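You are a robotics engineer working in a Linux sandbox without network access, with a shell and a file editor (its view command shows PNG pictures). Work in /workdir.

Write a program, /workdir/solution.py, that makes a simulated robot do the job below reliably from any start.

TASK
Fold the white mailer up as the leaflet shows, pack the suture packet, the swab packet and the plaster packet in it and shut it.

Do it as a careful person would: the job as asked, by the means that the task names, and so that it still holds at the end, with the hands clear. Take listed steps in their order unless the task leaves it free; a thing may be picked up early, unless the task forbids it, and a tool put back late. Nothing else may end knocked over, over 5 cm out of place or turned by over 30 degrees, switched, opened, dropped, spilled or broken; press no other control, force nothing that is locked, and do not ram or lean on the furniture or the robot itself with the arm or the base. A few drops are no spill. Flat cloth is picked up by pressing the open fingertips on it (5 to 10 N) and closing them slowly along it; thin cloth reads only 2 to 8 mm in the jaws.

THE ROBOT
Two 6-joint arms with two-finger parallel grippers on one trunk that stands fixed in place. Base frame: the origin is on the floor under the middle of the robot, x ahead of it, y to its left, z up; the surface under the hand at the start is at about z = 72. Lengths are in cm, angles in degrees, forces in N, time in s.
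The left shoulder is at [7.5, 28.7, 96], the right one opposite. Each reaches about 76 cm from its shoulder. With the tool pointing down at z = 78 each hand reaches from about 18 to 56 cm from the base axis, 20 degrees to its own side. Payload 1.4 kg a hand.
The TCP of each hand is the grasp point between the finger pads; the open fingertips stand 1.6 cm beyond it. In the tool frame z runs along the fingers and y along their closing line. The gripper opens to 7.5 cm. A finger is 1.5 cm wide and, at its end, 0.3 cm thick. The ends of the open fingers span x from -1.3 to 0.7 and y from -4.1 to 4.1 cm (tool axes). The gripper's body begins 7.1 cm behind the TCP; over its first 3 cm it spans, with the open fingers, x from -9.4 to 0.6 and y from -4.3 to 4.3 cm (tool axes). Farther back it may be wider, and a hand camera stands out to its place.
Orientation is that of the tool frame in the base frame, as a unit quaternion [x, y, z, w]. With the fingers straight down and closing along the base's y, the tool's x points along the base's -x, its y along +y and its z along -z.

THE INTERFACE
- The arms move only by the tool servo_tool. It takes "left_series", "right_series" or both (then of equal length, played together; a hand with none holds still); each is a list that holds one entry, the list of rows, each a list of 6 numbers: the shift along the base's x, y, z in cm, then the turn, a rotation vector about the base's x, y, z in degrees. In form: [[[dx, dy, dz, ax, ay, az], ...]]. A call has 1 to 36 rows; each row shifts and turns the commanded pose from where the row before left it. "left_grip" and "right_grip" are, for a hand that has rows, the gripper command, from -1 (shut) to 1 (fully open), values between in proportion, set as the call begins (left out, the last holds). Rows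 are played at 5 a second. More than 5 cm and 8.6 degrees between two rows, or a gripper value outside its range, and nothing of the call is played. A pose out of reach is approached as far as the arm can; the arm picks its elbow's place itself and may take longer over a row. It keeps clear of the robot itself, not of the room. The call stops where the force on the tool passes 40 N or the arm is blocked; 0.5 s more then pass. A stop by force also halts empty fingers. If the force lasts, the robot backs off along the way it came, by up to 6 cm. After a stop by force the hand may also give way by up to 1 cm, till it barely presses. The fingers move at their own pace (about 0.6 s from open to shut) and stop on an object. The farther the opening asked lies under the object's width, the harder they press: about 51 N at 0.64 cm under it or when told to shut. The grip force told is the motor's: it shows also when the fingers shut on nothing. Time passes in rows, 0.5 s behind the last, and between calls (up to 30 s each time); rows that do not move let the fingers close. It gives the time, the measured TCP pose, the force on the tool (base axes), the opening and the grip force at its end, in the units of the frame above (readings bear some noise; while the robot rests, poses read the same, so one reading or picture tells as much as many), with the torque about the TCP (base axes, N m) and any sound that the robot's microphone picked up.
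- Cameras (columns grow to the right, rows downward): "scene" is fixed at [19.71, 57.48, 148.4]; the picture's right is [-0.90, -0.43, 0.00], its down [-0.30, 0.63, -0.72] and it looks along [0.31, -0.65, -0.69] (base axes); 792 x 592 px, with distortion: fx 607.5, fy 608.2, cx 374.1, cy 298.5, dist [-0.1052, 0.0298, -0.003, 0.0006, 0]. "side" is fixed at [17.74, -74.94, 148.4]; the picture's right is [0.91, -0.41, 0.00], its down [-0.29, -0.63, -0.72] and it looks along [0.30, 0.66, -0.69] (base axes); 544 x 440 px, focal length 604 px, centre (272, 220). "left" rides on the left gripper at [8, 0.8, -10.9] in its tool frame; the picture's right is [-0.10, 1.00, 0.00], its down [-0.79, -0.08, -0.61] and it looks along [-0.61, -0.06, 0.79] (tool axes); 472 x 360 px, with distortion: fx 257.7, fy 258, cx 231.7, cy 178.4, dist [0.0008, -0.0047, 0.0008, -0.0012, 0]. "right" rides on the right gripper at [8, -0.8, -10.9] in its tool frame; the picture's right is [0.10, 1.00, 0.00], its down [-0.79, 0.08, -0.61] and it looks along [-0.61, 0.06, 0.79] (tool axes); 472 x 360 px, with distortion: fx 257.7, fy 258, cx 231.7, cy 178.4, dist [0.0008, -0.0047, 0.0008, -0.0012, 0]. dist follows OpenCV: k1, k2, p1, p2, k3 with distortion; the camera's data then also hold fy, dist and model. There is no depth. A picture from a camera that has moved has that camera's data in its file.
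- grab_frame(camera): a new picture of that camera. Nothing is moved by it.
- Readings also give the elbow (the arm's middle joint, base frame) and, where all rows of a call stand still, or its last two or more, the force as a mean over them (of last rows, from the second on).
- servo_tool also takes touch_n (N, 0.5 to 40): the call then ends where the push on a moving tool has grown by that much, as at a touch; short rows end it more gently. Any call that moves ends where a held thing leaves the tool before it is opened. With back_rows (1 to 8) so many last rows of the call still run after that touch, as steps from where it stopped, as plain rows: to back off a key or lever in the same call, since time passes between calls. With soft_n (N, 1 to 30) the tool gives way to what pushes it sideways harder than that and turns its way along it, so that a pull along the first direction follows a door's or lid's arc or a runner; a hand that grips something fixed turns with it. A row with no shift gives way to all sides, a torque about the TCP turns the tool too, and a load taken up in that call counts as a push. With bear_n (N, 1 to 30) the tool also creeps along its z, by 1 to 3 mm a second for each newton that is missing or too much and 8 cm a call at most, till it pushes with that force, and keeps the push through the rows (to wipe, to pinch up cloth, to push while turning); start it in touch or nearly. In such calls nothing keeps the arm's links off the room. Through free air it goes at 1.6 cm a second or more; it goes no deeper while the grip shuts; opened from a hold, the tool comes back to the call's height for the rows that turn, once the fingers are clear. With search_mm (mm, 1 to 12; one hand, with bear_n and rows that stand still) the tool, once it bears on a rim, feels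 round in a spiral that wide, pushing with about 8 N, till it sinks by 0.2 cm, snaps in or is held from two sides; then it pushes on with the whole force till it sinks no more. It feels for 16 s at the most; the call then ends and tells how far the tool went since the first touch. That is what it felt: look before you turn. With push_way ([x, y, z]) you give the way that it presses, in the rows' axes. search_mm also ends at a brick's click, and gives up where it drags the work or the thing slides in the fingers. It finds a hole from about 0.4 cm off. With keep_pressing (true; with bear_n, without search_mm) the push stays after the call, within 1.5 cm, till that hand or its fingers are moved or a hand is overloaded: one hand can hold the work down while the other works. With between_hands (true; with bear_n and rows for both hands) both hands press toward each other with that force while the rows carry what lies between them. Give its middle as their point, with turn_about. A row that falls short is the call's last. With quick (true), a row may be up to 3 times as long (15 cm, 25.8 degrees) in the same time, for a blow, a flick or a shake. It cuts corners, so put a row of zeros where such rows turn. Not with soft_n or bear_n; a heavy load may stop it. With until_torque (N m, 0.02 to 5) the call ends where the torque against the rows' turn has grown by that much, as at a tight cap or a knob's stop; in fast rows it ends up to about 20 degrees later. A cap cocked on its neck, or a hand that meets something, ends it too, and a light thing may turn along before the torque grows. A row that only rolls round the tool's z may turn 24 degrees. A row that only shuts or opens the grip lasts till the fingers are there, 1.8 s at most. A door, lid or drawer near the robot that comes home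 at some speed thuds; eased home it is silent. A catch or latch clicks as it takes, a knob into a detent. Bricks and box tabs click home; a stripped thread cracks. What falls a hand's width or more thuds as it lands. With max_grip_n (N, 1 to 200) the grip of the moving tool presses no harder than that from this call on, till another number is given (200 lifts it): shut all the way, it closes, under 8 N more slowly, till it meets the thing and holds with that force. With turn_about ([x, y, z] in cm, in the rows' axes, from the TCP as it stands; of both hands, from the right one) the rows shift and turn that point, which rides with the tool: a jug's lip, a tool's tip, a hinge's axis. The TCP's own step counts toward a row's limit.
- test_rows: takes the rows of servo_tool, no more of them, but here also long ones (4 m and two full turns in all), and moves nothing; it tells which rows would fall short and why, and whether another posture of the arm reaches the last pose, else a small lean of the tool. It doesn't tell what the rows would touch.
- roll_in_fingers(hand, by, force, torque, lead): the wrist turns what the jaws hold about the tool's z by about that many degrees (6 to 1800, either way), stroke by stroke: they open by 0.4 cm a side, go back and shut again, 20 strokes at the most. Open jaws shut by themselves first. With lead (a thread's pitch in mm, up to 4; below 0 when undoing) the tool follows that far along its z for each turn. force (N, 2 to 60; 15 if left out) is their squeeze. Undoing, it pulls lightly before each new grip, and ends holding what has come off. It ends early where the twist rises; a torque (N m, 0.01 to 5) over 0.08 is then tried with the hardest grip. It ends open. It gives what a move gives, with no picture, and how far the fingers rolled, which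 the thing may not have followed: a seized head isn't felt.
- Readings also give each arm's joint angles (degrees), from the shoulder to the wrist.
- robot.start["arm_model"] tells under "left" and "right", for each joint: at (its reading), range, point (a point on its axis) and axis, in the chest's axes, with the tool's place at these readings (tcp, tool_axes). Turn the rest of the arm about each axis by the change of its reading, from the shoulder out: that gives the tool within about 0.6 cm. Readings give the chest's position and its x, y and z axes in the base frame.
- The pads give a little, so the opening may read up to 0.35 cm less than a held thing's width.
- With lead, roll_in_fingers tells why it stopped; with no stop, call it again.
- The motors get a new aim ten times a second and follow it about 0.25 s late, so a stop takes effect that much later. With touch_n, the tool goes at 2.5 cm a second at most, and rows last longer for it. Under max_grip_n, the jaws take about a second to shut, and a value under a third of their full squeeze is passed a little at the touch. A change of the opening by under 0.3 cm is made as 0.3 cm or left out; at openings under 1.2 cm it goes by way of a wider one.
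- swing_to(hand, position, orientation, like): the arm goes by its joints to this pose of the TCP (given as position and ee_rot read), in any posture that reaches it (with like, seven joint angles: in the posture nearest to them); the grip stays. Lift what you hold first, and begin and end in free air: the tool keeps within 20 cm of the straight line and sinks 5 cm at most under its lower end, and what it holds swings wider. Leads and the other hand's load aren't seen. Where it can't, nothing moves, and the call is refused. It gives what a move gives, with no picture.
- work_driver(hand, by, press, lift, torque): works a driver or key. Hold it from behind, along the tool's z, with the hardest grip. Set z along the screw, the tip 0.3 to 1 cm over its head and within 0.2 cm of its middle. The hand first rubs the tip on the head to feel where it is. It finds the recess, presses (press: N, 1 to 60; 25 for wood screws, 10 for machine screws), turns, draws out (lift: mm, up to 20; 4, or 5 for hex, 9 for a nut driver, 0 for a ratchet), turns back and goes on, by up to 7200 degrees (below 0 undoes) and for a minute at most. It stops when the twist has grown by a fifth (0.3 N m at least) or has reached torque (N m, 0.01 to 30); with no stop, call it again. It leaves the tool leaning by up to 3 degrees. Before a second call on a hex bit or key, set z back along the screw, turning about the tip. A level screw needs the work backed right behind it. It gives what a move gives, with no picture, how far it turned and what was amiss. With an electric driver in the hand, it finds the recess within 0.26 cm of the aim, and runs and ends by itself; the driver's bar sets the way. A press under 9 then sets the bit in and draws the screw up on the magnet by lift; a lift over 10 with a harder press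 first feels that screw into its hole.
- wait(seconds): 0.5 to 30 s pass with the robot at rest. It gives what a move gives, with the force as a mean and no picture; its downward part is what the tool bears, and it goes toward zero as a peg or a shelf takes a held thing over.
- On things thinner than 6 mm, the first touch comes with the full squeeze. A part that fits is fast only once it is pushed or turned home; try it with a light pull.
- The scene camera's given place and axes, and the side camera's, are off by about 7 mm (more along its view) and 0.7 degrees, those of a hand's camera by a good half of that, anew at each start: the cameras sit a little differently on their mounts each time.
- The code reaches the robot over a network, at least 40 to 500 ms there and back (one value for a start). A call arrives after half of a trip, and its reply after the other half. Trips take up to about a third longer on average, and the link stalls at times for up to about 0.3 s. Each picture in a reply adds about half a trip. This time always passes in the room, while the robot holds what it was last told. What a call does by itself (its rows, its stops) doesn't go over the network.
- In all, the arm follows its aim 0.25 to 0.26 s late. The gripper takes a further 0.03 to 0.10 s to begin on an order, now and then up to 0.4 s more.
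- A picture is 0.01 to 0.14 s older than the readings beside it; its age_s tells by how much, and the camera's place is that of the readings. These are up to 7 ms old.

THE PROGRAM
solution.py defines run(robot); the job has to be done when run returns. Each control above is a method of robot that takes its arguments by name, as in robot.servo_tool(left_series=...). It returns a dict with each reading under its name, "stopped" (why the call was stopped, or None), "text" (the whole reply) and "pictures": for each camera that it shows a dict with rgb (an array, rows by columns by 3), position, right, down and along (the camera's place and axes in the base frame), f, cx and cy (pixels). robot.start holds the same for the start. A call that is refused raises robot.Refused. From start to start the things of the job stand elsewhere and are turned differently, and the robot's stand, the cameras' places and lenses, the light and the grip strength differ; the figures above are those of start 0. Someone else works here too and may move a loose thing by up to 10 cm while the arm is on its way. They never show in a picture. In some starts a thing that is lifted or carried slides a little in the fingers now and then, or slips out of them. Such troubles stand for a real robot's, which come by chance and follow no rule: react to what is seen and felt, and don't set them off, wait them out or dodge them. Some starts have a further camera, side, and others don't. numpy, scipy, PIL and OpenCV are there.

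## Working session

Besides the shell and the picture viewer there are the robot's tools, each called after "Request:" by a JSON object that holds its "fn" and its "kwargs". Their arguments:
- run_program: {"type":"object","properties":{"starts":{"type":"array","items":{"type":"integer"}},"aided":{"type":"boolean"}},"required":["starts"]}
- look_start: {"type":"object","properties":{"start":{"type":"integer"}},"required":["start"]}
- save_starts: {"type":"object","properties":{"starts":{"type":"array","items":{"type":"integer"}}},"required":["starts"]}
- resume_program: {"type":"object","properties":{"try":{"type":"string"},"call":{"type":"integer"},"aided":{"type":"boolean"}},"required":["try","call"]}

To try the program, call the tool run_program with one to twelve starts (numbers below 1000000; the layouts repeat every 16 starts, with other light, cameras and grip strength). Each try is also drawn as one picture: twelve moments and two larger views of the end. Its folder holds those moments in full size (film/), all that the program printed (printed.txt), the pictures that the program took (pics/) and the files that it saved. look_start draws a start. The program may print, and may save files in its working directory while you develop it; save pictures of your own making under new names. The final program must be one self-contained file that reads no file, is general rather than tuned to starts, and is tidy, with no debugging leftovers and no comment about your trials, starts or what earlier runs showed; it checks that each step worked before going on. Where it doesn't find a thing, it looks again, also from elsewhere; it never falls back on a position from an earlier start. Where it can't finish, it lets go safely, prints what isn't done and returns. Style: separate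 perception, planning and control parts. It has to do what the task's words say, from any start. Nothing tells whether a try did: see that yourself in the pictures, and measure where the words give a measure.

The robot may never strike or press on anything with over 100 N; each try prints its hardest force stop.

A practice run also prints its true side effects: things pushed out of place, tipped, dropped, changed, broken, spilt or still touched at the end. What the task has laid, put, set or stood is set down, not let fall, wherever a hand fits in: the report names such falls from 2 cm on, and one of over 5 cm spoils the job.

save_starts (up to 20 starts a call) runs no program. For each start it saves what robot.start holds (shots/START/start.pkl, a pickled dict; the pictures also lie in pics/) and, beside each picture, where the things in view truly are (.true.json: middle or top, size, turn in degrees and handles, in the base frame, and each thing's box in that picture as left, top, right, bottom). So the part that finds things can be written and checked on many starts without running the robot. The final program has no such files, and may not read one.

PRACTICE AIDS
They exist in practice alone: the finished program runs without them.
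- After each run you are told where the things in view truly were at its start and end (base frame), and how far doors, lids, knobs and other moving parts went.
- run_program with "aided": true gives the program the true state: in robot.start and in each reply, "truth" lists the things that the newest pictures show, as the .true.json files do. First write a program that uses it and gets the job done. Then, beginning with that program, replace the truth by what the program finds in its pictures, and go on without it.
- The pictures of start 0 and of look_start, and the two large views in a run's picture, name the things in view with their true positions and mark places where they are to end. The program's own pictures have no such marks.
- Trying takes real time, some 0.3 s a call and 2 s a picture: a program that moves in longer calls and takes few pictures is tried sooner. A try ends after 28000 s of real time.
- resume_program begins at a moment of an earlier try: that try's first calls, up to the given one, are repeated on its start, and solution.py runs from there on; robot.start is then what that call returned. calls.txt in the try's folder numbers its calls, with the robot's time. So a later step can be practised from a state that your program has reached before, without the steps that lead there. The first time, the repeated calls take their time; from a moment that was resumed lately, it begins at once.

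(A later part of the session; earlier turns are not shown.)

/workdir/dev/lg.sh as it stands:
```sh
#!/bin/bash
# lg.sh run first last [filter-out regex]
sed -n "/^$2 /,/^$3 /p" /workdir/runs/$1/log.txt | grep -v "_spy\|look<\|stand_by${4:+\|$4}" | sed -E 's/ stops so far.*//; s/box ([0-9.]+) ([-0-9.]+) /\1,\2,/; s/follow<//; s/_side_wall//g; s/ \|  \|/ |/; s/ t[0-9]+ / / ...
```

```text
truly, parts that move: white mailer left wall top turns from 90 (shut) to 0 (open) degrees: 0 at the start, -5.4 to 0.4 on the way, -0.4 at the end; white mailer left inner wall turns from 90 (shut) to 0 (open) degrees: 0 at the start, -0.1 to 51.9 on the way, 14.5 at the end; white mailer left outer wall turns from 90 (shut) to 0 (open) degrees: -0 at the start, -1.6 to 1.5 on the way, 0.1 at the end; white mailer left back ear turns from 90 (shut) to 0 (open) degrees: 0 at the start, -13.1 to 138.3 on the way, 64.4 at the end; white mailer right front ear turns from 90 (shut) to 0 (open) degrees: -0 at the start, -3.2 to 148.6 on the way, 79.3 at the end; white mailer left front ear turns from 90 (shut) to 0 (open) degrees: -0 at the start, -3.2 to 149.3 on the way, 79.3 at the end; white mailer left lid wing turns from 90 (shut) to 0 (open) degrees: 0 at the start, -10.7 to 0.3 on the way, -1.2 at the end; white mailer right outer wall turns from 90 (shut) to 0 (open) degrees: -0 at the start, -3.2 to 90.4 on the way, 47 at the end
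locking a side wall: the walls don't come square
locking a side wall: the walls don't come square
locking a side wall: the walls don't come square
locking a side wall: the walls don't come square
GAVE UP locking a side wall

start 68: the program ran to its end; ended at 2007 s after 833 calls; force stops 0; side effects: none; picture: runs/055_start68/film.png
truly, at the start (base frame, cm): white mailer middle [50.7, -14.5, 72.1], turned 94.0 degrees; suture packet middle [48.2, 27.9, 72.8], turned 141.0 degrees; white mailer inside top [50.3, -14.5, 72.3], turned 94.0 degrees; swab packet middle [56.6, 14.3, 72.8], turned -147.0 degrees; plaster packet middle [36.8, -46.1, 72.8], turned -140.0 degrees; white mailer lid middle [33.7, -15.5, 72.1], turned to -0.0 degrees (shut 90.0, open 0.0); white mailer left lid wing middle [34.4, -26.0, 72.1], turned to 0.0 degrees (shut 90.0, open 0.0); white mailer right lid wing middle [33.1, -5.0, 72.1], turned to 0.0 degrees (shut 90.0, open 0.0); white mailer back wall middle [42.1, -15.0, 72.1], turned to -0.0 degrees (shut 90.0, open 0.0); white mailer tuck flap middle [25.7, -16.0, 72.1], turned to -0.0 degrees (shut 90.0, open 0.0); white mailer right back ear middle [41.5, -3.6, 72.1], turned to 0.0 degrees (shut 90.0, open 0.0); white mailer left back ear middle [43.0, -26.3, 72.1], turned to 0.0 degrees (shut 90.0, open 0.0); white mailer right inner wall middle [49.4, 4.9, 72.1], turned to 0.0 degrees (shut 90.0, open 0.0); white mailer right wall top middle [49.6, 1.5, 72.1], turned to 0.0 degrees (shut 90.0, open 0.0); white mailer right outer wall middle [49.9, -2.0, 72.1], turned to -0.0 degrees (shut 90.0, open 0.0); white mailer left outer wall middle [51.5, -26.9, 72.1], turned to -0.0 degrees (shut 90.0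, open 0.0)
truly, at the end (base frame, cm): white mailer middle [43.5, 1.5, 72.1], turned -89.0 degrees; suture packet middle [52.2, 34.0, 72.8], turned -179.0 degrees; white mailer inside top [43.9, 1.5, 72.3], turned -89.0 degrees; swab packet middle [59.3, 27.4, 72.8], turned 179.0 degrees; plaster packet middle [36.8, -46.1, 72.8], turned -140.0 degrees; hank block middle [28.8, 43.5, 73.4], turned -90.0 degrees; domed lid middle [43.3, 45.0, 75.5], turned -90.0 degrees; white mailer right inner wall middle [43.7, -17.4, 74.9], turned to 18.6 degrees (shut 90.0, open 0.0); white mailer left inner wall middle [43.2, 20.8, 72.9], turned to 14.8 degrees (shut 90.0, open 0.0); white mailer left front ear middle [39.3, 11.2, 75.7], turned to 70.8 degrees (shut 90.0, open 0.0); white mailer left wall top middle [43.3, 17.5, 72.2], turned to -0.5 degrees (shut 90.0, open 0.0); white mailer right wall top middle [43.7, -14.4, 73.3], turned to 0.9 degrees (shut 90.0, open 0.0); white mailer left lid wing middle [52.5, 12.1, 83.1], turned to -1.1 degrees (shut 90.0, open 0.0); white mailer right front ear middle [39.6, -8.1, 75.7], turned to 76.2 degrees (shut 90.0, open 0.0); white mailer left outer wall middle [43.3, 14.0, 72.2], turned to 0.0 degrees (shut 90.0, open 0.0); white mailer left back ear middle [47.7, 11.7, 75.7], turned to 59.5 degrees (shut 90.0, open 0.0)
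truly, parts that move: white mailer lid turns from 90 (shut) to 0 (open) degrees: -0 at the start, -3.8 to 9.6 on the way, -1 at the end; white mailer left lid wing turns from 90 (shut) to 0 (open) degrees: 0 at the start, -10.5 to 0.8 on the way, -1.1 at the end; white mailer right lid wing turns from 90 (shut) to 0 (open) degrees: 0 at the start, 0 to 1.1 on the way, 0.8 at the end; white mailer back wall turns from 90 (shut) to 0 (open) degrees: -0 at the start, -0.3 to 142.7 on the way, 72.8 at the end; white mailer tuck flap turns from 90 (shut) to 0 (open) degrees: -0 at the start, -0 to 1.6 on the way, 1.3 at the end; white mailer right back ear turns from 90 (shut) to 0 (open) degrees: 0 at the start, -11.7 to 148.9 on the way, 79.9 at the end; white mailer left back ear turns from 90 (shut) to 0 (open) degrees: 0 at the start, -11.7 to 140 on the way, 59.5 at the end; white mailer right inner wall turns from 90 (shut) to 0 (open) degrees: 0 at the start, 0 to 52.5 on the way, 18.6 at the end
laying the mailer straight: stopped in row 15 (right hand): the arm was blocked (hand on something outside); the commanded pose is now the measured one
laying the mailer straight: stopped in row 4 (right hand): the arm was blocked (hand on something outside); the commanded pose is now the measured one
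locking a side wall: the walls don't come square
locking a side wall: the walls don't come square
locking a side wall: the walls don't come square
locking a side wall: the walls don't come square
locking a side wall: the walls don't come square
GAVE UP dev time limit

start 70: the program ran to its end; ended at 1151 s after 501 calls; force stops 1, the hardest at 40 N; side effects: none; picture: runs/055_start70/film.png
truly, at the start (base frame, cm): white mailer middle [45.1, -14.3, 72.1], turned -153.0 degrees; suture packet middle [40.0, 10.7, 72.8], turned 24.0 degrees; white mailer inside top [45.3, -14.6, 72.3], turned -153.0 degrees; swab packet middle [53.5, 21.8, 72.8], turned -125.0 degrees; plaster packet middle [38.5, -48.3, 72.8], turned 135.0 degrees; suture hank middle [38.8, 48.1, 75.7], turned -90.0 degrees; suture hank middle [38.8, 45.1, 75.7], turned -90.0 degrees; suture hank middle [38.8, 51.1, 75.7], turned -90.0 degrees; suture hank middle [38.8, 42.1, 75.7], turned -90.0 degrees; suture hank middle [38.8, 39.1, 75.7], turned -90.0 degrees; suture hank middle [38.8, 36.1, 75.7], turned -90.0 degrees; hank block middle [38.8, 43.5, 73.4], turned -90.0 degrees; domed lid middle [53.3, 45.0, 75.5], turned -90.0 degrees; white mailer right inner wall middle [27.9, -23.2, 72.1], turned to -0.0 degrees (shut 90.0, open 0.0); white mailer right wall top middle [30.9, -21.7, 72.1], turned to -0.0 degrees (shut 90.0, open 0.0); white mailer right back ear middle [38.9, -27.0, 72.1], turned to 0.0 degrees (shut 90.0, open 0.0)
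truly, at the end (base frame, cm): white mailer middle [42.2, -0.8, 72.1], turned -92.0 degrees; white mailer inside top [42.6, -0.9, 72.3], turned -92.0 degrees; swab packet middle [43.6, 0.0, 74.7], turned 90.0 degrees; plaster packet middle [43.1, -1.4, 76.3], turned -91.0 degrees; suture hank middle [38.8, 39.1, 75.7], turned -90.0 degrees; suture hank middle [38.8, 42.1, 75.7], turned -90.0 degrees; suture hank middle [38.8, 45.1, 75.7], turned -90.0 degrees; suture hank middle [38.8, 48.1, 75.7], turned -90.0 degrees; hank block middle [38.8, 43.5, 73.4], turned -90.0 degrees; suture hank middle [38.8, 51.1, 75.7], turned -90.0 degrees; white mailer right wall top middle [41.9, -9.9, 78.5], turned to 82.5 degrees (shut 90.0, open 0.0); white mailer left wall top middle [42.5, 8.2, 78.5], turned to 79.6 degrees (shut 90.0, open 0.0); white mailer right front ear middle [38.9, -9.8, 75.2], turned to 89.5 degrees (shut 90.0, open 0.0); white mailer left front ear middle [39.4, 8.3, 75.2], turned to 89.5 degrees (shut 90.0, open 0.0); white mailer right outer wall middle [41.9, -10.2, 75.3], turned to 89.6 degrees (shut 90.0, open 0.0); white mailer right inner wall middle [41.9, -9.5, 75.4], turned to 96.8 degrees (shut 90.0, open 0.0)
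truly, parts that move: white mailer right inner wall turns from 90 (shut) to 0 (open) degrees: -0 at the start, -0 to 111.7 on the way, 96.8 at the end; white mailer right wall top turns from 90 (shut) to 0 (open) degrees: -0 at the start, -5.4 to 82.5 on the way, 82.5 at the end; white mailer right back ear turns from 90 (shut) to 0 (open) degrees: 0 at the start, -13 to 142.4 on the way, 89.5 at the end; white mailer right outer wall turns from 90 (shut) to 0 (open) degrees: -0 at the start, -3.7 to 90.4 on the way, 89.6 at the end; white mailer right lid wing turns from 90 (shut) to 0 (open) degrees: 0 at the start, 0 to 172 on the way, 92.4 at the end; white mailer front wall turns from 90 (shut) to 0 (open) degrees: 0 at the start, 0 to 136.6 on the way, 89.2 at the end; white mailer left front ear turns from 90 (shut) to 0 (open) degrees: -0 at the start, -3.8 to 150.4 on the way, 89.5 at the end; white mailer right front ear turns from 90 (shut) to 0 (open) degrees: -0 at the start, -3.8 to 149.6 on the way, 89.5 at the end
laying the mailer straight: stopped in row 5 (right hand): the force on the tool passed its limit at 40 N (the readings are from after the stop); the commanded pose is now the measured one
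DONE

start 72: the program ran to its end; ended at 1571 s after 596 calls; force stops 0; side effects: none; picture: runs/055_start72/film.png
truly, at the start (base frame, cm): white mailer middle [42.1, -14.9, 72.1], turned -74.0 degrees; suture packet middle [33.6, 25.2, 72.8], turned -100.0 degrees; white mailer inside top [42.5, -14.8, 72.3], turned -74.0 degrees; swab packet middle [52.8, 10.4, 72.8], turned -84.0 degrees; plaster packet middle [39.6, -47.2, 72.8], turned 67.0 degrees; white mailer left inner wall middle [36.8, 3.7, 72.1], turned to -0.0 degrees (shut 90.0, open 0.0); white mailer left front ear middle [30.9, -6.3, 72.1], turned to -0.0 degrees (shut 90.0, open 0.0); white mailer left wall top middle [37.7, 0.4, 72.1], turned to -0.0 degrees (shut 90.0, open 0.0); white mailer left outer wall middle [38.7, -2.9, 72.1], turned to -0.0 degrees (shut 90.0, open 0.0); white mailer front wall middle [33.9, -17.3, 72.1], turned to 0.0 degrees (shut 90.0, open 0.0); white mailer right front ear middle [37.2, -28.2, 72.1], turned to -0.0 degrees (shut 90.0, open 0.0); white mailer right outer wall middle [45.6, -27.0, 72.1], turned to -0.0 degrees (shut 90.0, open 0.0); white mailer left back ear middle [47.1, -1.7, 72.2], turned to 0.0 degrees (shut 90.0, open 0.0); white mailer right wall top middle [46.5, -30.3, 72.1], turned to -0.0 degrees (shut 90.0, open 0.0); white mailer back wall middle [50.4, -12.6, 72.2], turned to 0.0 degrees (shut 90.0, open 0.0); white mailer right inner wall middle [47.5, -33.6, 72.1], turned to -0.0 degrees (shut 90.0, open 0.0)
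truly, at the end (base frame, cm): white mailer middle [51.2, 0.4, 79.5], turned -125.0 degrees; white mailer inside top [51.0, 0.6, 79.8], turned -125.0 degrees; swab packet middle [46.9, 3.7, 74.3], turned -123.0 degrees; plaster packet middle [44.8, 5.1, 72.8], turned 58.0 degrees; suture hank middle [28.8, 41.1, 75.7], turned -90.0 degrees; suture hank middle [28.8, 44.1, 75.7], turned -90.0 degrees; suture hank middle [28.8, 47.1, 75.7], turned -90.0 degrees; suture hank middle [28.8, 50.1, 75.7], turned -90.0 degrees; hank block middle [28.8, 48.5, 73.4], turned -90.0 degrees; suture hank middle [28.8, 53.1, 75.7], turned -90.0 degrees; suture hank middle [28.8, 56.1, 75.7], turned -90.0 degrees; domed lid middle [43.3, 50.0, 75.5], turned -90.0 degrees; white mailer tuck flap middle [36.2, 10.9, 73.9], turned to -0.0 degrees (shut 90.0, open 0.0); white mailer left lid wing middle [47.1, 13.1, 77.0], turned to 92.3 degrees (shut 90.0, open 0.0); white mailer lid middle [41.4, 7.3, 78.8], turned to 14.6 degrees (shut 90.0, open 0.0); white mailer right outer wall middle [43.5, -5.6, 78.3], turned to 89.6 degrees (shut 90.0, open 0.0)
truly, parts that move: white mailer left inner wall turns from 90 (shut) to 0 (open) degrees: -0 at the start, -0 to 108.7 on the way, 99.1 at the end; white mailer left front ear turns from 90 (shut) to 0 (open) degrees: -0 at the start, -3.4 to 143.3 on the way, 89.5 at the end; white mailer left wall top turns from 90 (shut) to 0 (open) degrees: -0 at the start, -5.4 to 81.2 on the way, 80.1 at the end; white mailer left outer wall turns from 90 (shut) to 0 (open) degrees: -0 at the start, -1.7 to 90.4 on the way, 89.6 at the end; white mailer front wall turns from 90 (shut) to 0 (open) degrees: 0 at the start, 0 to 136.4 on the way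, 90.2 at the end; white mailer right front ear turns from 90 (shut) to 0 (open) degrees: -0 at the start, -3.4 to 148 on the way, 89.5 at the end; white mailer right outer wall turns from 90 (shut) to 0 (open) degrees: -0 at the start, -3.1 to 90.4 on the way, 89.6 at the end; white mailer left back ear turns from 90 (shut) to 0 (open) degrees: 0 at the start, -11.2 to 140.8 on the way, 89.5 at the end
folding the tuck flap: the mailer is not seen clearly
GAVE UP finding the mailer again

start 73: the program ran to its end; ended at 1999 s after 823 calls; force stops 0; side effects: none; picture: runs/055_start73/film.png
truly, at the start (base frame, cm): white mailer middle [39.3, 10.5, 72.1], turned -95.0 degrees; suture packet middle [41.1, 48.0, 72.8], turned -169.0 degrees; white mailer inside top [39.7, 10.5, 72.3], turned -95.0 degrees; swab packet middle [64.5, 25.7, 72.8], turned 40.0 degrees; plaster packet middle [42.7, -30.7, 72.8], turned -121.0 degrees; white mailer right front ear middle [29.9, -0.1, 72.1], turned to -0.0 degrees (shut 90.0, open 0.0); white mailer left wall top middle [40.7, 26.4, 72.1], turned to 0.0 degrees (shut 90.0, open 0.0); white mailer left front ear middle [31.9, 22.6, 72.1], turned to -0.0 degrees (shut 90.0, open 0.0); white mailer left outer wall middle [40.4, 23.0, 72.1], turned to -0.0 degrees (shut 90.0, open 0.0); white mailer left inner wall middle [41.0, 29.8, 72.1], turned to 0.0 degrees (shut 90.0, open 0.0); white mailer right outer wall middle [38.2, -2.0, 72.1], turned to -0.0 degrees (shut 90.0, open 0.0); white mailer right wall top middle [37.9, -5.4, 72.1], turned to 0.0 degrees (shut 90.0, open 0.0); white mailer front wall middle [30.8, 11.3, 72.1], turned to -0.0 degrees (shut 90.0, open 0.0); white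 mailer right inner wall middle [37.6, -8.8, 72.1], turned to 0.0 degrees (shut 90.0, open 0.0); white mailer left back ear middle [48.7, 21.1, 72.1], turned to 0.0 degrees (shut 90.0, open 0.0); white mailer right back ear middle [46.7, -1.6, 72.1], turned to 0.0 degrees (shut 90.0, open 0.0)
truly, at the end (base frame, cm): white mailer middle [42.0, 0.5, 72.1], turned -99.0 degrees; suture packet middle [42.8, -2.6, 73.1], turned 72.0 degrees; white mailer inside top [42.4, 0.4, 72.3], turned -99.0 degrees; swab packet middle [42.2, -2.5, 74.7], turned -109.0 degrees; white mailer right wall top middle [40.6, -8.5, 78.4], turned to 93.9 degrees (shut 90.0, open 0.0); suture hank middle [38.8, 56.1, 75.7], turned -90.0 degrees; white mailer left wall top middle [43.4, 9.4, 78.4], turned to 93.3 degrees (shut 90.0, open 0.0); white mailer left front ear middle [40.3, 9.8, 75.2], turned to 89.5 degrees (shut 90.0, open 0.0); white mailer right front ear middle [37.6, -8.0, 75.2], turned to 89.5 degrees (shut 90.0, open 0.0); white mailer right outer wall middle [40.5, -8.8, 75.3], turned to 89.6 degrees (shut 90.0, open 0.0); white mailer right inner wall middle [40.7, -8.1, 75.3], turned to 85.4 degrees (shut 90.0, open 0.0); white mailer right lid wing middle [40.8, -7.6, 75.9], turned to 92.2 degrees (shut 90.0, open 0.0); white mailer left outer wall middle [43.4, 9.7, 75.3], turned to 89.6 degrees (shut 90.0, open 0.0); suture hank middle [38.8, 59.1, 75.7], turned -90.0 degrees; white mailer right back ear middle [43.5, -8.9, 75.1], turned to 89.5 degrees (shut 90.0, open 0.0); white mailer left inner wall middle [43.3, 9.0, 75.3], turned to 86.0 degrees (shut 90.0, open 0.0)
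truly, parts that move: white mailer right front ear turns from 90 (shut) to 0 (open) degrees: -0 at the start, -1.3 to 149.6 on the way, 89.5 at the end; white mailer left wall top turns from 90 (shut) to 0 (open) degrees: 0 at the start, -5.3 to 94.9 on the way, 93.3 at the end; white mailer left front ear turns from 90 (shut) to 0 (open) degrees: -0 at the start, -1.3 to 145.8 on the way, 89.5 at the end; white mailer left outer wall turns from 90 (shut) to 0 (open) degrees: -0 at the start, -1.6 to 90.4 on the way, 89.6 at the end; white mailer left inner wall turns from 90 (shut) to 0 (open) degrees: 0 at the start, 0 to 108.4 on the way, 86 at the end; white mailer right outer wall turns from 90 (shut) to 0 (open) degrees: -0 at the start, -2.8 to 90.4 on the way, 89.6 at the end; white mailer right wall top turns from 90 (shut) to 0 (open) degrees: 0 at the start, -5.3 to 95 on the way, 93.9 at the end; white mailer front wall turns from 90 (shut) to 0 (open) degrees: -0 at the start, -0 to 124.6 on the way, 89.2 at the end
locking a side wall: the walls don't come square
locking a side wall: the walls don't come square
shutting the lid: the lid does not come down
laying the mailer straight: the front wall is not between the fingers
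DONE

start 75: the program ran to its end; ended at 1188 s after 478 calls; force stops 0; side effects: none; picture: runs/055_start75/film.png
truly, at the start (base frame, cm): white mailer middle [44.1, -11.8, 72.1], turned -88.0 degrees; suture packet middle [49.0, 23.5, 72.8], turned 33.0 degrees; white mailer inside top [44.5, -11.8, 72.3], turned -88.0 degrees; swab packet middle [56.5, 11.1, 72.8], turned 153.0 degrees; plaster packet middle [56.6, -41.6, 72.8], turned 8.0 degrees; suture hank middle [43.8, 48.1, 75.7], turned -90.0 degrees; suture hank middle [43.8, 45.1, 75.7], turned -90.0 degrees; suture hank middle [43.8, 51.1, 75.7], turned -90.0 degrees; suture hank middle [43.8, 42.1, 75.7], turned -90.0 degrees; suture hank middle [43.8, 39.1, 75.7], turned -90.0 degrees; hank block middle [43.8, 43.5, 73.4], turned -90.0 degrees; suture hank middle [43.8, 36.1, 75.7], turned -90.0 degrees; domed lid middle [58.3, 45.0, 75.5], turned -90.0 degrees; white mailer right front ear middle [36.0, -23.4, 72.1], turned to -0.0 degrees (shut 90.0, open 0.0); white mailer front wall middle [35.6, -12.0, 72.1], turned to -0.0 degrees (shut 90.0, open 0.0); white mailer right outer wall middle [44.5, -24.3, 72.1], turned to -0.0 degrees (shut 90.0, open 0.0)
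truly, at the end (base frame, cm): white mailer middle [44.7, -0.9, 72.1], turned -91.0 degrees; suture packet middle [46.4, -0.7, 73.1], turned -91.0 degrees; plaster packet middle [45.8, -1.6, 76.3], turned 88.0 degrees; hank block middle [43.8, 43.5, 73.4], turned -90.0 degrees; white mailer right wall top middle [44.5, -9.9, 78.4], turned to 94.2 degrees (shut 90.0, open 0.0); white mailer right front ear middle [41.5, -9.9, 75.2], turned to 89.5 degrees (shut 90.0, open 0.0); white mailer right outer wall middle [44.5, -10.3, 75.3], turned to 89.6 degrees (shut 90.0, open 0.0); white mailer left wall top middle [44.9, 8.1, 78.5], turned to 79.2 degrees (shut 90.0, open 0.0); white mailer right inner wall middle [44.6, -9.6, 75.3], turned to 85.1 degrees (shut 90.0, open 0.0); white mailer right lid wing middle [44.7, -9.0, 75.9], turned to 92.1 degrees (shut 90.0, open 0.0); white mailer right back ear middle [47.5, -10.0, 75.1], turned to 89.5 degrees (shut 90.0, open 0.0); white mailer left outer wall middle [44.9, 8.4, 75.3], turned to 89.7 degrees (shut 90.0, open 0.0); white mailer left inner wall middle [44.9, 7.7, 75.5], turned to 100.1 degrees (shut 90.0, open 0.0); white mailer left lid wing middle [45.0, 7.2, 75.9], turned to 91.9 degrees (shut 90.0, open 0.0); white mailer left back ear middle [47.8, 8.0, 75.1], turned to 89.5 degrees (shut 90.0, open 0.0); domed lid middle [58.3, 45.0, 75.5], turned -90.0 degrees
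truly, parts that move: white mailer right front ear turns from 90 (shut) to 0 (open) degrees: -0 at the start, -0 to 149.5 on the way, 89.5 at the end; white mailer front wall turns from 90 (shut) to 0 (open) degrees: -0 at the start, -0 to 131.5 on the way, 89.3 at the end; white mailer right outer wall turns from 90 (shut) to 0 (open) degrees: -0 at the start, -3.1 to 90.4 on the way, 89.6 at the end; white mailer right inner wall turns from 90 (shut) to 0 (open) degrees: 0 at the start, 0 to 110.2 on the way, 85.1 at the end; white mailer right wall top turns from 90 (shut) to 0 (open) degrees: 0 at the start, -5.4 to 95 on the way, 94.2 at the end; white mailer left wall top turns from 90 (shut) to 0 (open) degrees: 0 at the start, -5.4 to 80.3 on the way, 79.2 at the end; white mailer left inner wall turns from 90 (shut) to 0 (open) degrees: 0 at the start, 0 to 109.4 on the way, 100.1 at the end; white mailer left outer wall turns from 90 (shut) to 0 (open) degrees: -0 at the start, -1.6 to 90.4 on the way, 89.7 at the end
DONE

start 76: the program ran to its end; ended at 1357 s after 524 calls; force stops 0; side effects: none; picture: runs/055_start76/film.png
truly, at the start (base frame, cm): white mailer middle [49.3, -17.7, 72.1], turned 16.0 degrees; suture packet middle [40.4, 18.5, 72.8], turned -80.0 degrees; white mailer inside top [49.2, -17.3, 72.3], turned 16.0 degrees; swab packet middle [55.3, 22.5, 72.8], turned 41.0 degrees; plaster packet middle [45.5, -42.3, 72.8], turned -144.0 degrees; white mailer left inner wall middle [30.7, -23.1, 72.1], turned to -0.0 degrees (shut 90.0, open 0.0); white mailer left wall top middle [34.0, -22.1, 72.1], turned to -0.0 degrees (shut 90.0, open 0.0); white mailer left outer wall middle [37.3, -21.2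, 72.1], turned to -0.0 degrees (shut 90.0, open 0.0); white mailer tuck flap middle [42.4, 6.3, 72.1], turned to -0.0 degrees (shut 90.0, open 0.0); white mailer left front ear middle [40.8, -28.9, 72.1], turned to -0.0 degrees (shut 90.0, open 0.0); white mailer left back ear middle [36.1, -12.8, 72.1], turned to 0.0 degrees (shut 90.0, open 0.0); white mailer left lid wing middle [34.5, -4.3, 72.1], turned to 0.0 degrees (shut 90.0, open 0.0); white mailer lid middle [44.6, -1.4, 72.1], turned to -0.0 degrees (shut 90.0, open 0.0); white mailer front wall middle [51.7, -25.9, 72.1], turned to 0.0 degrees (shut 90.0, open 0.0); white mailer back wall middle [47.0, -9.4, 72.1], turned to -0.0 degrees (shut 90.0, open 0.0); white mailer right lid wing middle [54.7, 1.5, 72.1], turned to 0.0 degrees (shut 90.0, open 0.0)
truly, at the end (base frame, cm): white mailer middle [42.6, 0.5, 72.1], turned -95.0 degrees; suture packet middle [45.2, 0.5, 73.1], turned -93.0 degrees; white mailer inside top [43.0, 0.5, 72.3], turned -95.0 degrees; swab packet middle [44.5, 0.4, 74.7], turned -91.0 degrees; plaster packet middle [43.9, 3.6, 76.3], turned -94.0 degrees; white mailer left wall top middle [43.3, 9.5, 78.4], turned to 93.2 degrees (shut 90.0, open 0.0); hank block middle [38.8, 53.5, 73.4], turned -90.0 degrees; white mailer right wall top middle [41.9, -8.5, 78.4], turned to 92.8 degrees (shut 90.0, open 0.0); white mailer left front ear middle [40.3, 9.8, 75.2], turned to 89.5 degrees (shut 90.0, open 0.0); white mailer right front ear middle [38.8, -8.2, 75.2], turned to 89.5 degrees (shut 90.0, open 0.0); white mailer left outer wall middle [43.3, 9.9, 75.3], turned to 89.6 degrees (shut 90.0, open 0.0); white mailer right outer wall middle [41.9, -8.8, 75.3], turned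 to 89.6 degrees (shut 90.0, open 0.0); white mailer left inner wall middle [43.3, 9.1, 75.3], turned to 86.1 degrees (shut 90.0, open 0.0); white mailer left lid wing middle [43.4, 8.6, 75.9], turned to 92.6 degrees (shut 90.0, open 0.0); white mailer right inner wall middle [41.9, -8.1, 75.3], turned to 86.6 degrees (shut 90.0, open 0.0); white mailer right lid wing middle [42.1, -7.6, 75.9], turned to 92.4 degrees (shut 90.0, open 0.0)
truly, parts that move: white mailer left inner wall turns from 90 (shut) to 0 (open) degrees: -0 at the start, -0 to 108.6 on the way, 86.1 at the end; white mailer left wall top turns from 90 (shut) to 0 (open) degrees: -0 at the start, -5.5 to 94.6 on the way, 93.2 at the end; white mailer left outer wall turns from 90 (shut) to 0 (open) degrees: -0 at the start, -1.7 to 90.4 on the way, 89.6 at the end; white mailer tuck flap turns from 90 (shut) to 0 (open) degrees: -0 at the start, -0 to 134.5 on the way, 88.3 at the end; white mailer left front ear turns from 90 (shut) to 0 (open) degrees: -0 at the start, -6.7 to 145.9 on the way, 89.5 at the end; white mailer left back ear turns from 90 (shut) to 0 (open) degrees: 0 at the start, -5.3 to 145.5 on the way, 89.5 at the end; white mailer left lid wing turns from 90 (shut) to 0 (open) degrees: 0 at the start, -12.2 to 172 on the way, 92.6 at the end; white mailer lid turns from 90 (shut) to 0 (open) degrees: -0 at the start, -20.2 to 91.3 on the way, 91.3 at the end
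DONE

start 77: the program ran to its end; ended at 1848 s after 798 calls; force stops 0; side effects: none; picture: runs/055_start77/film.png
truly, at the start (base frame, cm): white mailer middle [36.0, -3.9, 72.1], turned -109.0 degrees; suture packet middle [47.2, 28.4, 72.8], turned 91.0 degrees; white mailer inside top [36.4, -4.0, 72.3], turned -109.0 degrees; swab packet middle [31.7, 24.3, 72.8], turned -169.0 degrees; plaster packet middle [48.3, -36.0, 72.8], turned 153.0 degrees; white mailer left wall top middle [41.1, 11.3, 72.1], turned to 0.0 degrees (shut 90.0, open 0.0); white mailer left inner wall middle [42.2, 14.5, 72.1], turned to 0.0 degrees (shut 90.0, open 0.0); white mailer left front ear middle [31.7, 9.6, 72.1], turned to -0.0 degrees (shut 90.0, open 0.0); white mailer left outer wall middle [40.0, 8.0, 72.1], turned to -0.0 degrees (shut 90.0, open 0.0); white mailer left back ear middle [47.6, 4.2, 72.1], turned to 0.0 degrees (shut 90.0, open 0.0); white mailer front wall middle [28.0, -1.2, 72.1], turned to 0.0 degrees (shut 90.0, open 0.0); white mailer right outer wall middle [32.0, -15.7, 72.1], turned to -0.0 degrees (shut 90.0, open 0.0); white mailer right front ear middle [24.4, -12.0, 72.1], turned to -0.0 degrees (shut 90.0, open 0.0); white mailer right wall top middle [30.9, -19.0, 72.1], turned to 0.0 degrees (shut 90.0, open 0.0); white mailer right inner wall middle [29.8, -22.3, 72.1], turned to 0.0 degrees (shut 90.0, open 0.0); white mailer right back ear middle [40.4, -17.3, 72.1], turned to 0.0 degrees (shut 90.0, open 0.0)
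truly, at the end (base frame, cm): white mailer middle [43.0, 0.4, 72.1], turned -91.0 degrees; suture packet middle [45.7, 0.4, 73.1], turned 89.0 degrees; swab packet middle [44.4, 0.3, 74.7], turned 87.0 degrees; plaster packet middle [44.1, -0.4, 76.3], turned -92.0 degrees; suture hank middle [33.8, 46.1, 75.7], turned -90.0 degrees; suture hank middle [33.8, 49.1, 75.7], turned -90.0 degrees; suture hank middle [33.8, 52.1, 75.7], turned -90.0 degrees; suture hank middle [33.8, 55.1, 75.7], turned -90.0 degrees; hank block middle [33.8, 53.5, 73.4], turned -90.0 degrees; suture hank middle [33.8, 58.1, 75.7], turned -90.0 degrees; white mailer right wall top middle [42.8, -8.6, 78.4], turned to 93.1 degrees (shut 90.0, open 0.0); white mailer left wall top middle [43.1, 9.4, 78.4], turned to 93.4 degrees (shut 90.0, open 0.0); white mailer right front ear middle [39.7, -8.5, 75.2], turned to 89.5 degrees (shut 90.0, open 0.0); white mailer right outer wall middle [42.8, -8.9, 75.3], turned to 89.6 degrees (shut 90.0, open 0.0); white mailer left outer wall middle [43.1, 9.8, 75.3], turned to 89.6 degrees (shut 90.0, open 0.0); suture hank middle [33.8, 61.1, 75.7], turned -90.0 degrees
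truly, parts that move: white mailer left wall top turns from 90 (shut) to 0 (open) degrees: 0 at the start, -5.2 to 94.6 on the way, 93.4 at the end; white mailer left inner wall turns from 90 (shut) to 0 (open) degrees: 0 at the start, -0.1 to 109.9 on the way, 86 at the end; white mailer left front ear turns from 90 (shut) to 0 (open) degrees: -0 at the start, -2.5 to 145.4 on the way, 89.5 at the end; white mailer left outer wall turns from 90 (shut) to 0 (open) degrees: -0 at the start, -1.6 to 90.4 on the way, 89.6 at the end; white mailer left back ear turns from 90 (shut) to 0 (open) degrees: 0 at the start, -11.5 to 134.6 on the way, 89.5 at the end; white mailer front wall turns from 90 (shut) to 0 (open) degrees: 0 at the start, 0 to 135.8 on the way, 89.2 at the end; white mailer right outer wall turns from 90 (shut) to 0 (open) degrees: -0 at the start, -2.8 to 90.4 on the way, 89.6 at the end; white mailer right front ear turns from 90 (shut) to 0 (open) degrees: -0 at the start, -2.5 to 151.4 on the way, 89.5 at the end
locking a side wall: the walls don't come square
locking a side wall: the walls don't come square
DONE

start 78: the program ran to its end; ended at 1298 s after 527 calls; force stops 0; side effects: none; picture: runs/055_start78/film.png
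truly, at the start (base frame, cm): white mailer middle [35.9, 0.8, 72.1], turned 35.0 degrees; suture packet middle [53.6, 23.8, 72.8], turned 65.0 degrees; white mailer inside top [35.6, 1.1, 72.3], turned 35.0 degrees; swab packet middle [40.7, 32.4, 72.8], turned -175.0 degrees; plaster packet middle [33.4, -43.9, 72.8], turned -75.0 degrees; white mailer left front ear middle [31.3, -12.6, 72.1], turned to -0.0 degrees (shut 90.0, open 0.0); white mailer front wall middle [40.7, -6.2, 72.1], turned to 0.0 degrees (shut 90.0, open 0.0); white mailer left outer wall middle [25.6, -6.3, 72.1], turned to -0.0 degrees (shut 90.0, open 0.0); white mailer left wall top middle [22.7, -8.3, 72.1], turned to -0.0 degrees (shut 90.0, open 0.0); white mailer lid middle [26.2, 14.7, 72.1], turned to -0.0 degrees (shut 90.0, open 0.0); white mailer back wall middle [31.0, 7.8, 72.1], turned to -0.0 degrees (shut 90.0, open 0.0); white mailer right lid wing middle [34.9, 20.7, 72.1], turned to 0.0 degrees (shut 90.0, open 0.0); white mailer left inner wall middle [19.9, -10.2, 72.1], turned to -0.0 degrees (shut 90.0, open 0.0); white mailer right back ear middle [40.4, 14.2, 72.1], turned to 0.0 degrees (shut 90.0, open 0.0); white mailer tuck flap middle [21.7, 21.3, 72.1], turned to -0.0 degrees (shut 90.0, open 0.0); white mailer left lid wing middle [17.6, 8.8, 72.1], turned to 0.0 degrees (shut 90.0, open 0.0)
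truly, at the end (base frame, cm): white mailer middle [44.4, -0.9, 72.1], turned -94.0 degrees; suture packet middle [46.6, 0.2, 73.1], turned 86.0 degrees; white mailer inside top [44.8, -0.9, 72.3], turned -94.0 degrees; swab packet middle [46.3, -0.2, 74.7], turned 85.0 degrees; plaster packet middle [45.9, -0.8, 76.3], turned 86.0 degrees; suture hank middle [28.8, 41.1, 75.7], turned -90.0 degrees; suture hank middle [28.8, 44.1, 75.7], turned -90.0 degrees; suture hank middle [28.8, 50.1, 75.7], turned -90.0 degrees; hank block middle [28.8, 48.5, 73.4], turned -90.0 degrees; domed lid middle [43.3, 50.0, 75.5], turned -90.0 degrees; white mailer right wall top middle [43.7, -9.9, 78.4], turned to 94.3 degrees (shut 90.0, open 0.0); white mailer right front ear middle [40.7, -9.7, 75.2], turned to 89.5 degrees (shut 90.0, open 0.0); white mailer right outer wall middle [43.7, -10.2, 75.3], turned to 89.6 degrees (shut 90.0, open 0.0); white mailer left wall top middle [45.0, 8.1, 78.5], turned to 79.4 degrees (shut 90.0, open 0.0); white mailer right inner wall middle [43.8, -9.5, 75.3], turned to 85.0 degrees (shut 90.0, open 0.0); white mailer right lid wing middle [43.9, -9.0, 75.9], turned to 92.5 degrees (shut 90.0, open 0.0)
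truly, parts that move: white mailer left front ear turns from 90 (shut) to 0 (open) degrees: -0 at the start, -1.4 to 143.5 on the way, 89.5 at the end; white mailer front wall turns from 90 (shut) to 0 (open) degrees: 0 at the start, 0 to 133.1 on the way, 89.2 at the end; white mailer left outer wall turns from 90 (shut) to 0 (open) degrees: -0 at the start, -1.5 to 90.4 on the way, 89.7 at the end; white mailer left wall top turns from 90 (shut) to 0 (open) degrees: -0 at the start, -5.2 to 80.6 on the way, 79.4 at the end; white mailer lid turns from 90 (shut) to 0 (open) degrees: -0 at the start, -18.3 to 91.3 on the way, 91.3 at the end; white mailer back wall turns from 90 (shut) to 0 (open) degrees: -0 at the start, -0.3 to 136.4 on the way, 91.2 at the end; white mailer right lid wing turns from 90 (shut) to 0 (open) degrees: 0 at the start, 0 to 172 on the way, 92.5 at the end; white mailer left inner wall turns from 90 (shut) to 0 (open) degrees: -0 at the start, -0 to 109.4 on the way, 99.8 at the end
laying the mailer straight: stopped in row 3 (left hand): the arm was blocked; the commanded pose is now the measured one
DONE

start 79: the program ran to its end; ended at 1455 s after 564 calls; force stops 1, the hardest at 40 N; side effects: none; picture: runs/055_start79/film.png
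truly, at the start (base frame, cm): white mailer middle [34.0, 6.9, 72.1], turned -90.0 degrees; suture packet middle [25.6, 37.1, 72.8], turned -93.0 degrees; white mailer inside top [34.4, 6.9, 72.3], turned -90.0 degrees; swab packet middle [53.2, 36.1, 72.8], turned 165.0 degrees; plaster packet middle [35.8, -24.4, 72.8], turned 148.0 degrees; white mailer left wall top middle [33.9, 22.9, 72.1], turned to 0.0 degrees (shut 90.0, open 0.0); white mailer left inner wall middle [33.9, 26.3, 72.1], turned to 0.0 degrees (shut 90.0, open 0.0); white mailer left outer wall middle [33.9, 19.4, 72.1], turned to -0.0 degrees (shut 90.0, open 0.0); white mailer left front ear middle [25.5, 18.3, 72.1], turned to -0.0 degrees (shut 90.0, open 0.0); white mailer right front ear middle [25.6, -4.5, 72.1], turned to -0.0 degrees (shut 90.0, open 0.0); white mailer right outer wall middle [34.0, -5.6, 72.1], turned to -0.0 degrees (shut 90.0, open 0.0); white mailer left back ear middle [42.4, 18.3, 72.1], turned to 0.0 degrees (shut 90.0, open 0.0); white mailer front wall middle [25.5, 6.9, 72.1], turned to 0.0 degrees (shut 90.0, open 0.0); white mailer right wall top middle [34.0, -9.1, 72.1], turned to 0.0 degrees (shut 90.0, open 0.0); white mailer right inner wall middle [34.0, -12.5, 72.1], turned to 0.0 degrees (shut 90.0, open 0.0); white mailer right back ear middle [42.4, -4.4, 72.1], turned to 0.0 degrees (shut 90.0, open 0.0)
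truly, at the end (base frame, cm): white mailer middle [42.1, 1.8, 72.1], turned -97.0 degrees; suture packet middle [44.0, 1.4, 73.1], turned 83.0 degrees; swab packet middle [43.6, 2.2, 74.7], turned 82.0 degrees; plaster packet middle [43.8, 1.6, 76.3], turned -97.0 degrees; suture hank middle [28.8, 51.1, 75.7], turned -90.0 degrees; suture hank middle [28.8, 54.1, 75.7], turned -90.0 degrees; suture hank middle [28.8, 57.1, 75.7], turned -90.0 degrees; white mailer left wall top middle [43.2, 10.8, 78.5], turned to 79.2 degrees (shut 90.0, open 0.0); white mailer left front ear middle [40.2, 11.1, 75.2], turned to 89.5 degrees (shut 90.0, open 0.0); white mailer right wall top middle [41.0, -7.1, 78.4], turned to 93.8 degrees (shut 90.0, open 0.0); suture hank middle [28.8, 60.1, 75.7], turned -90.0 degrees; white mailer left outer wall middle [43.3, 11.1, 75.3], turned to 89.7 degrees (shut 90.0, open 0.0); white mailer left inner wall middle [43.2, 10.4, 75.5], turned to 100.0 degrees (shut 90.0, open 0.0); white mailer left lid wing middle [43.2, 9.8, 75.9], turned to 93.0 degrees (shut 90.0, open 0.0); hank block middle [28.8, 58.5, 73.4], turned -90.0 degrees; white mailer right front ear middle [38.0, -6.8, 75.2], turned to 89.5 degrees (shut 90.0, open 0.0)
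truly, parts that move: white mailer left wall top turns from 90 (shut) to 0 (open) degrees: 0 at the start, -5.4 to 80.4 on the way, 79.2 at the end; white mailer left inner wall turns from 90 (shut) to 0 (open) degrees: 0 at the start, 0 to 111 on the way, 100 at the end; white mailer left outer wall turns from 90 (shut) to 0 (open) degrees: -0 at the start, -1.7 to 90.4 on the way, 89.7 at the end; white mailer left front ear turns from 90 (shut) to 0 (open) degrees: -0 at the start, -1.4 to 146.9 on the way, 89.5 at the end; white mailer right front ear turns from 90 (shut) to 0 (open) degrees: -0 at the start, -1.4 to 148.9 on the way, 89.5 at the end; white mailer right outer wall turns from 90 (shut) to 0 (open) degrees: -0 at the start, -2.9 to 90.4 on the way, 89.6 at the end; white mailer left back ear turns from 90 (shut) to 0 (open) degrees: 0 at the start, -13 to 140.4 on the way, 89.5 at the end; white mailer front wall turns from 90 (shut) to 0 (open) degrees: 0 at the start, 0 to 134.7 on the way, 89.2 at the end
packing the swab packet: the swab packet is not in the fingers
shutting the lid: stopped in row 3 (right hand): the force on the tool passed its limit at 40 N (the readings are from after the stop); the commanded pose is now the measured one
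DONE
```

```bash
cd /workdir
for s in 66 68; do echo == $s; grep -n "MARK locking\|TROUBLE" runs/055_start$s/log.txt | cut -d: -f2 | cut -c1-70 | head -12; done; n=$(grep "MARK raising a side" runs/055_start66/log.txt | head -1 | cut -d' ' -f1); W=150 dev/lg.sh 055_start66 $n $((n+130)) 'look<\|swing'
```

```text
== 66
216 MARK locking a side wall
313 TROUBLE the walls don't come square
317 MARK locking a side wall
423 TROUBLE the walls don't come square
427 MARK locking a side wall
554 MARK locking a side wall
651 MARK locking a side wall
746 TROUBLE the walls don't come square
750 MARK locking a side wall
829 TROUBLE the walls don't come square
== 68
110 TROUBLE stopped in row 15 (right hand)
129 TROUBLE stopped in row 4 (right hand)
304 MARK locking a side wall
395 TROUBLE the walls don't come square
399 MARK locking a side wall
500 TROUBLE the walls don't come square
504 MARK locking a side wall
605 TROUBLE the walls don't come square
609 MARK locking a side wall
710 TROUBLE the walls don't come square
714 MARK locking a side wall
815 TROUBLE the walls don't come square
216 SEEN 2v 0.5s 0.90/755 d -0.06 -0.01 -0.7 
216 MARK locking a side wall
216 MARK raising a side wall
218 approach 42.2,-0.2,1 | l [-1.3 3.5 1.7] F[0 1 -2] op0.0
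219 pin 42.2,-0.2,1 | l [-1.3 3.4 0.5] F[1 -2 -22] op0.0
221 approach 42.2,-0.2,1 | r [-1.6 24.9 2.3] F[1 1 -1] op3.2
222 lift 42.2,-0.2,1 | Rout=3 Rtop=3 Rin=25 | r [-2.3 18.4 1.5] F[0 -1 -2] op3.2
223 lift 42.2,-0.2,1 | Rout=11 Rtop=6 Rin=31 | r [-2. 18.1 3.3] F[-3 0 0] op0.2 g52
224 lift 42.2,-0.2,1 | Rout=65 Rtop=4 Rin=24 | r [-1.9 12.1 9.1] F[2 -4 0] op0.2 g14
225 lift 42.2,-0.2,1 | Rout=33 Rtop=2 Rin=21 | r [-1.9 17.4 6.9] F[-1 1 -2] op4.0
226 lift 42.2,-0.2,1 | Rout=29 | r [-1.4 21.2 11.3] F[0 2 3] op4.0
228 unpin 42.2,-0.2,1 | l [-0.9 3.3 12.8] F[0 0 2] op0.0
231 SEEN 2v 1.2s 0.87/821 d -0.04 0.01 -0.6 
235 approach 42.2,-0.2,1 | r [0.1 4. 2.1] F[-1 1 -2] op0.0
236 pin 42.2,-0.2,1 | r [-0.4 4.3 0.2] F[-1 0 -17] op0.0
237 approach 42.2,-0.2,1 | l [-4.5 9.4 7.8] F[3 -1 -2] op5.5
238 draw_front_wall 42.2,-0.2,1 | front=80 Lfe=74 | l [-3. 9.9 6.2] F[1 0 -5] op5.5
239 draw_front_wall 42.2,-0.2,1 | front=93 Rout=0 | l [-1.9 9.7 5.6] F[1 -1 -14] op5.5
240 unpin 42.2,-0.2,1 | r [-0. 4.2 12.1] F[1 0 2] op0.0
243 push_along 42.2,-0.2,1 | back=73 | r [12.9 6.6 16.4] F[-1 -1 1] op0.0
244 push_along 42.2,-0.2,1 | back=90 Lwing=-5 | r [6.4 6.5 17.9] F[-6 1 0] op0.0
245 hold_ears 41.9,-0.2,-2 | front=85 Lwing=-8 | l [0.6 9.5 6.1] F[5 -5 -22] op5.5
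246 push_along 41.9,-0.2,-2 | lid=-1 Lwing=-5 | r [11.9 16.5 17.4] F[7 2 1] op0.0
248 SEEN 1v 1.2s 0.68/378 d 0.04 0.10 0.1 
249 hold_ears 41.9,-0.2,-2 | front=79 back=86 Lwing=-2 | l [1.3 9.5 6.1] F[5 -3 -22] op4.9
250 SEEN 1v 0.7s 0.79/314 d 0.05 -0.10 0.3 
251 hold_ears 41.9,-0.2,-2 | l [1.6 9.5 6.1] F[5 -5 -22] op4.0
252 SEEN 1v 0.7s 0.83/315 d 0.05 -0.09 0.2 
253 hold_ears 41.9,-0.2,-2 | back=89 | l [1.9 9.5 6.1] F[6 -5 -24] op3.1
254 SEEN 1v 0.7s 0.84/323 d 0.09 -0.04 0.1 
255 lift_off_ears 41.9,-0.2,-2 | back=77 | l [2. 10. 9.] F[0 -1 2] op3.1
256 SEEN 1v 0.4s 0.92/330 d -0.05 -0.08 0.1 
258 approach 41.9,-0.2,-2 | Rout=9 | r [-0.1 4.3 1.8] F[-1 1 0] op0.0
259 pin 41.9,-0.2,-2 | r [-0.3 4.3 0.2] F[-1 1 -17] op0.0
260 approach 41.9,-0.2,-2 | l [-4.1 9.6 7.7] F[3 1 -1] op5.5
261 draw_front_wall 41.9,-0.2,-2 | front=91 Lfe=69 | l [-2.5 10.1 6. ] F[2 1 -5] op5.5
262 draw_front_wall 41.9,-0.2,-2 | Lfe=72 Rfe=77 Rout=-0 | l [-2.3 9.9 5.9] F[3 -8 -20] op5.5
263 unpin 41.9,-0.2,-2 | r [0. 4.3 12.3] F[1 0 2] op0.0
266 push_along 41.9,-0.3,-2 | Lfe=74 | r [12.7 6.1 16.8] F[-1 -1 2] op0.0
267 push_along 41.9,-0.3,-2 | back=91 lid=2 | r [6.2 6.2 17.9] F[-5 1 1] op0.0
268 hold_ears 41.7,-0.3,-4 | Lwing=-8 | l [0.2 9.6 6.1] F[7 -2 -22] op5.5
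269 push_along 41.7,-0.3,-4 | lid=-1 Lwing=-6 | r [11.7 16.7 17.2] F[6 1 1] op0.0
271 SEEN 1v 0.7s 0.78/339 d -0.01 0.06 0.1 
272 hold_ears 41.7,-0.3,-4 | front=83 back=85 Lwing=-1 | l [0.4 9.6 6.2] F[-1 -3 -17] op6.1
273 SEEN 1v 0.7s 0.80/322 d -0.02 -0.08 0.1 
274 hold_ears 41.7,-0.3,-4 | back=89 Lwing=-3 | l [0.4 9.6 6.1] F[7 -4 -23] op5.5
275 SEEN 1v 0.6s 0.81/325 d 0.02 -0.05 0.0 
276 hold_ears 41.7,-0.3,-4 | front=79 back=92 | l [0.6 9.6 6.1] F[6 -5 -24] op4.6
277 SEEN 1v 0.7s 0.78/331 d 0.03 0.17 -0.1 
278 hold_ears 41.7,-0.4,-4 | l [0.9 9.8 6.1] F[8 -5 -26] op4.2
279 SEEN 1v 0.6s 0.83/315 d 0.02 0.14 -0.0 
280 hold_ears 41.8,-0.4,-4 | l [1.2 9.6 6.1] F[8 -7 -27] op3.6
281 lift_off_ears 41.7,-0.4,-4 | back=77 Lwing=-1 | l [1.3 10.1 9.1] F[1 0 2] op3.6
282 SEEN 1v 0.4s 0.92/333 d -0.02 -0.03 -0.5 
284 approach 41.7,-0.4,-4 | Rout=8 | r [-0.1 4.1 1.7] F[-1 0 -1] op0.0
285 pin 41.7,-0.4,-4 | r [-0.3 4.3 0.2] F[1 1 -19] op0.0
286 approach 41.7,-0.4,-4 | l [-4. 9.8 7.7] F[2 1 -3] op5.5
287 draw_front_wall 41.7,-0.4,-4 | front=91 Lfe=71 | l [-2.3 10.1 6. ] F[2 2 -6] op5.5
288 draw_front_wall 41.7,-0.4,-4 | Rout=-0 | l [-2.2 9.9 6.1] F[3 -7 -19] op5.5
289 unpin 41.7,-0.4,-4 | r [0. 4.1 12.3] F[1 0 2] op0.0
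292 push_along 41.8,-0.5,-4 | r [12.5 6.3 16.5] F[-1 0 2] op0.0
293 push_along 41.8,-0.5,-4 | back=91 lid=2 Lwing=-4 | r [5.9 6.2 18. ] F[-4 1 2] op0.0
294 hold_ears 41.6,-0.5,-6 | Lwing=-9 | l [0.1 9.6 6.2] F[6 -4 -23] op5.5
295 push_along 41.6,-0.5,-6 | lid=-1 Lwing=-7 | r [11.4 16.5 16.8] F[2 1 2] op0.0
297 SEEN 1v 0.7s 0.76/336 d -0.02 0.08 -0.2 
298 hold_ears 41.6,-0.5,-6 | front=83 back=87 Lfe=75 Lwing=-1 | l [0.3 9.6 6.3] F[1 -3 -18] op6.1
299 SEEN 1v 0.7s 0.78/321 d 0.12 -0.13 -0.3 
300 hold_ears 41.6,-0.5,-6 | back=91 Lwing=-5 | l [0.2 9.6 6.2] F[5 -4 -23] op5.5
301 SEEN 1v 0.7s 0.79/335 d 0.16 -0.04 -0.3 
302 hold_ears 41.6,-0.5,-6 | front=79 | l [0.5 9.6 6.2] F[6 -5 -23] op5.1
303 SEEN 1v 0.7s 0.79/318 d 0.05 0.06 -0.2 
304 hold_ears 41.7,-0.6,-8 | Lbe=77 | l [0.7 9.6 6.1] F[7 -5 -25] op4.5
305 SEEN 1v 0.7s 0.79/313 d 0.08 -0.16 -0.6 
306 hold_ears 41.7,-0.6,-8 | l [0.9 9.5 6.1] F[9 -4 -27] op4.1
307 lift_off_ears 41.7,-0.6,-8 | back=77 Lbe=75 Lwing=-1 | l [1.1 10. 9. ] F[-1 -1 2] op3.8
308 SEEN 1v 0.4s 0.85/330 d -0.18 -0.10 -0.7 
310 lift_off_ears 41.7,-0.6,-8 | l [1.2 10.2 9.1] F[4 1 -1] op3.8
311 let_go_of_ears 41.7,-0.6,-8 | l [-2.1 13.9 10.7] F[-3 0 2] op3.8
313 TROUBLE the walls don't come square
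317 SEEN 2v 1.1s 0.89/657 d -0.05 -0.06 -0.6 
317 MARK locking a side wall
317 MARK laying the mailer straight
320 approach 41.7,-0.6,-8 | l [-6. 4.1 4.2] F[2 -2 -1] op5.1
321 grip<slide 42.2,-0.6,-8 | l [-6.2 3.7 4.3] F[2 -1 0] op0.3 g24
322 slide 42.4,0.1,1 | back=74 | l [-6.3 3.7 4.3] F[-1 1 -1] op0.3 g24
323 grip<slide 42.4,-0.0,1 | l [-6.2 3.8 4.3] F[0 0 0] op5.0
324 slide 42.4,-0.0,1 | l [-6.5 3.9 12.6] F[0 -2 2] op5.0
327 SEEN 2v 0.6s 0.88/659 d -0.08 0.07 -0.6 
327 MARK raising a side wall
329 approach 42.4,-0.0,1 | l [-1.3 3.7 1.7] F[-1 0 -2] op0.0
330 pin 42.4,-0.0,1 | l [-1.2 3.6 0.5] F[2 -1 -22] op0.0
332 approach 42.4,-0.0,1 | r [-2.1 24.2 5.4] F[0 0 -1] op3.2
333 lift 42.4,-0.0,1 | Rout=13 | r [-2. 18.2 2.5] F[0 -1 -2] op3.2
334 lift 42.4,-0.0,1 | Rout=22 | r [-1.8 17.6 4.4] F[-1 0 0] op0.2 g23
335 lift 42.4,-0.0,1 | front=75 Rfe=82 Rbe=81 Rout=68 | r [-1.6 11.9 9.1] F[2 -3 1] op0.2 g22
336 lift 42.4,-0.0,1 | Rfe=79 Rbe=79 Rout=34 | r [-1.8 17.4 7.1] F[0 0 -2] op4.1
337 lift 42.4,-0.0,1 | r [-1. 20.5 12. ] F[0 1 3] op4.0
339 unpin 42.4,-0.0,1 | l [-1. 3.2 12.7] F[0 -1 2] op0.0
342 SEEN 2v 1.2s 0.88/675 d -0.03 -0.04 -0.4 Rin21+5 
346 approach 42.4,-0.0,1 | r [0. 4.2 2. ] F[0 1 -2] op0.0
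```

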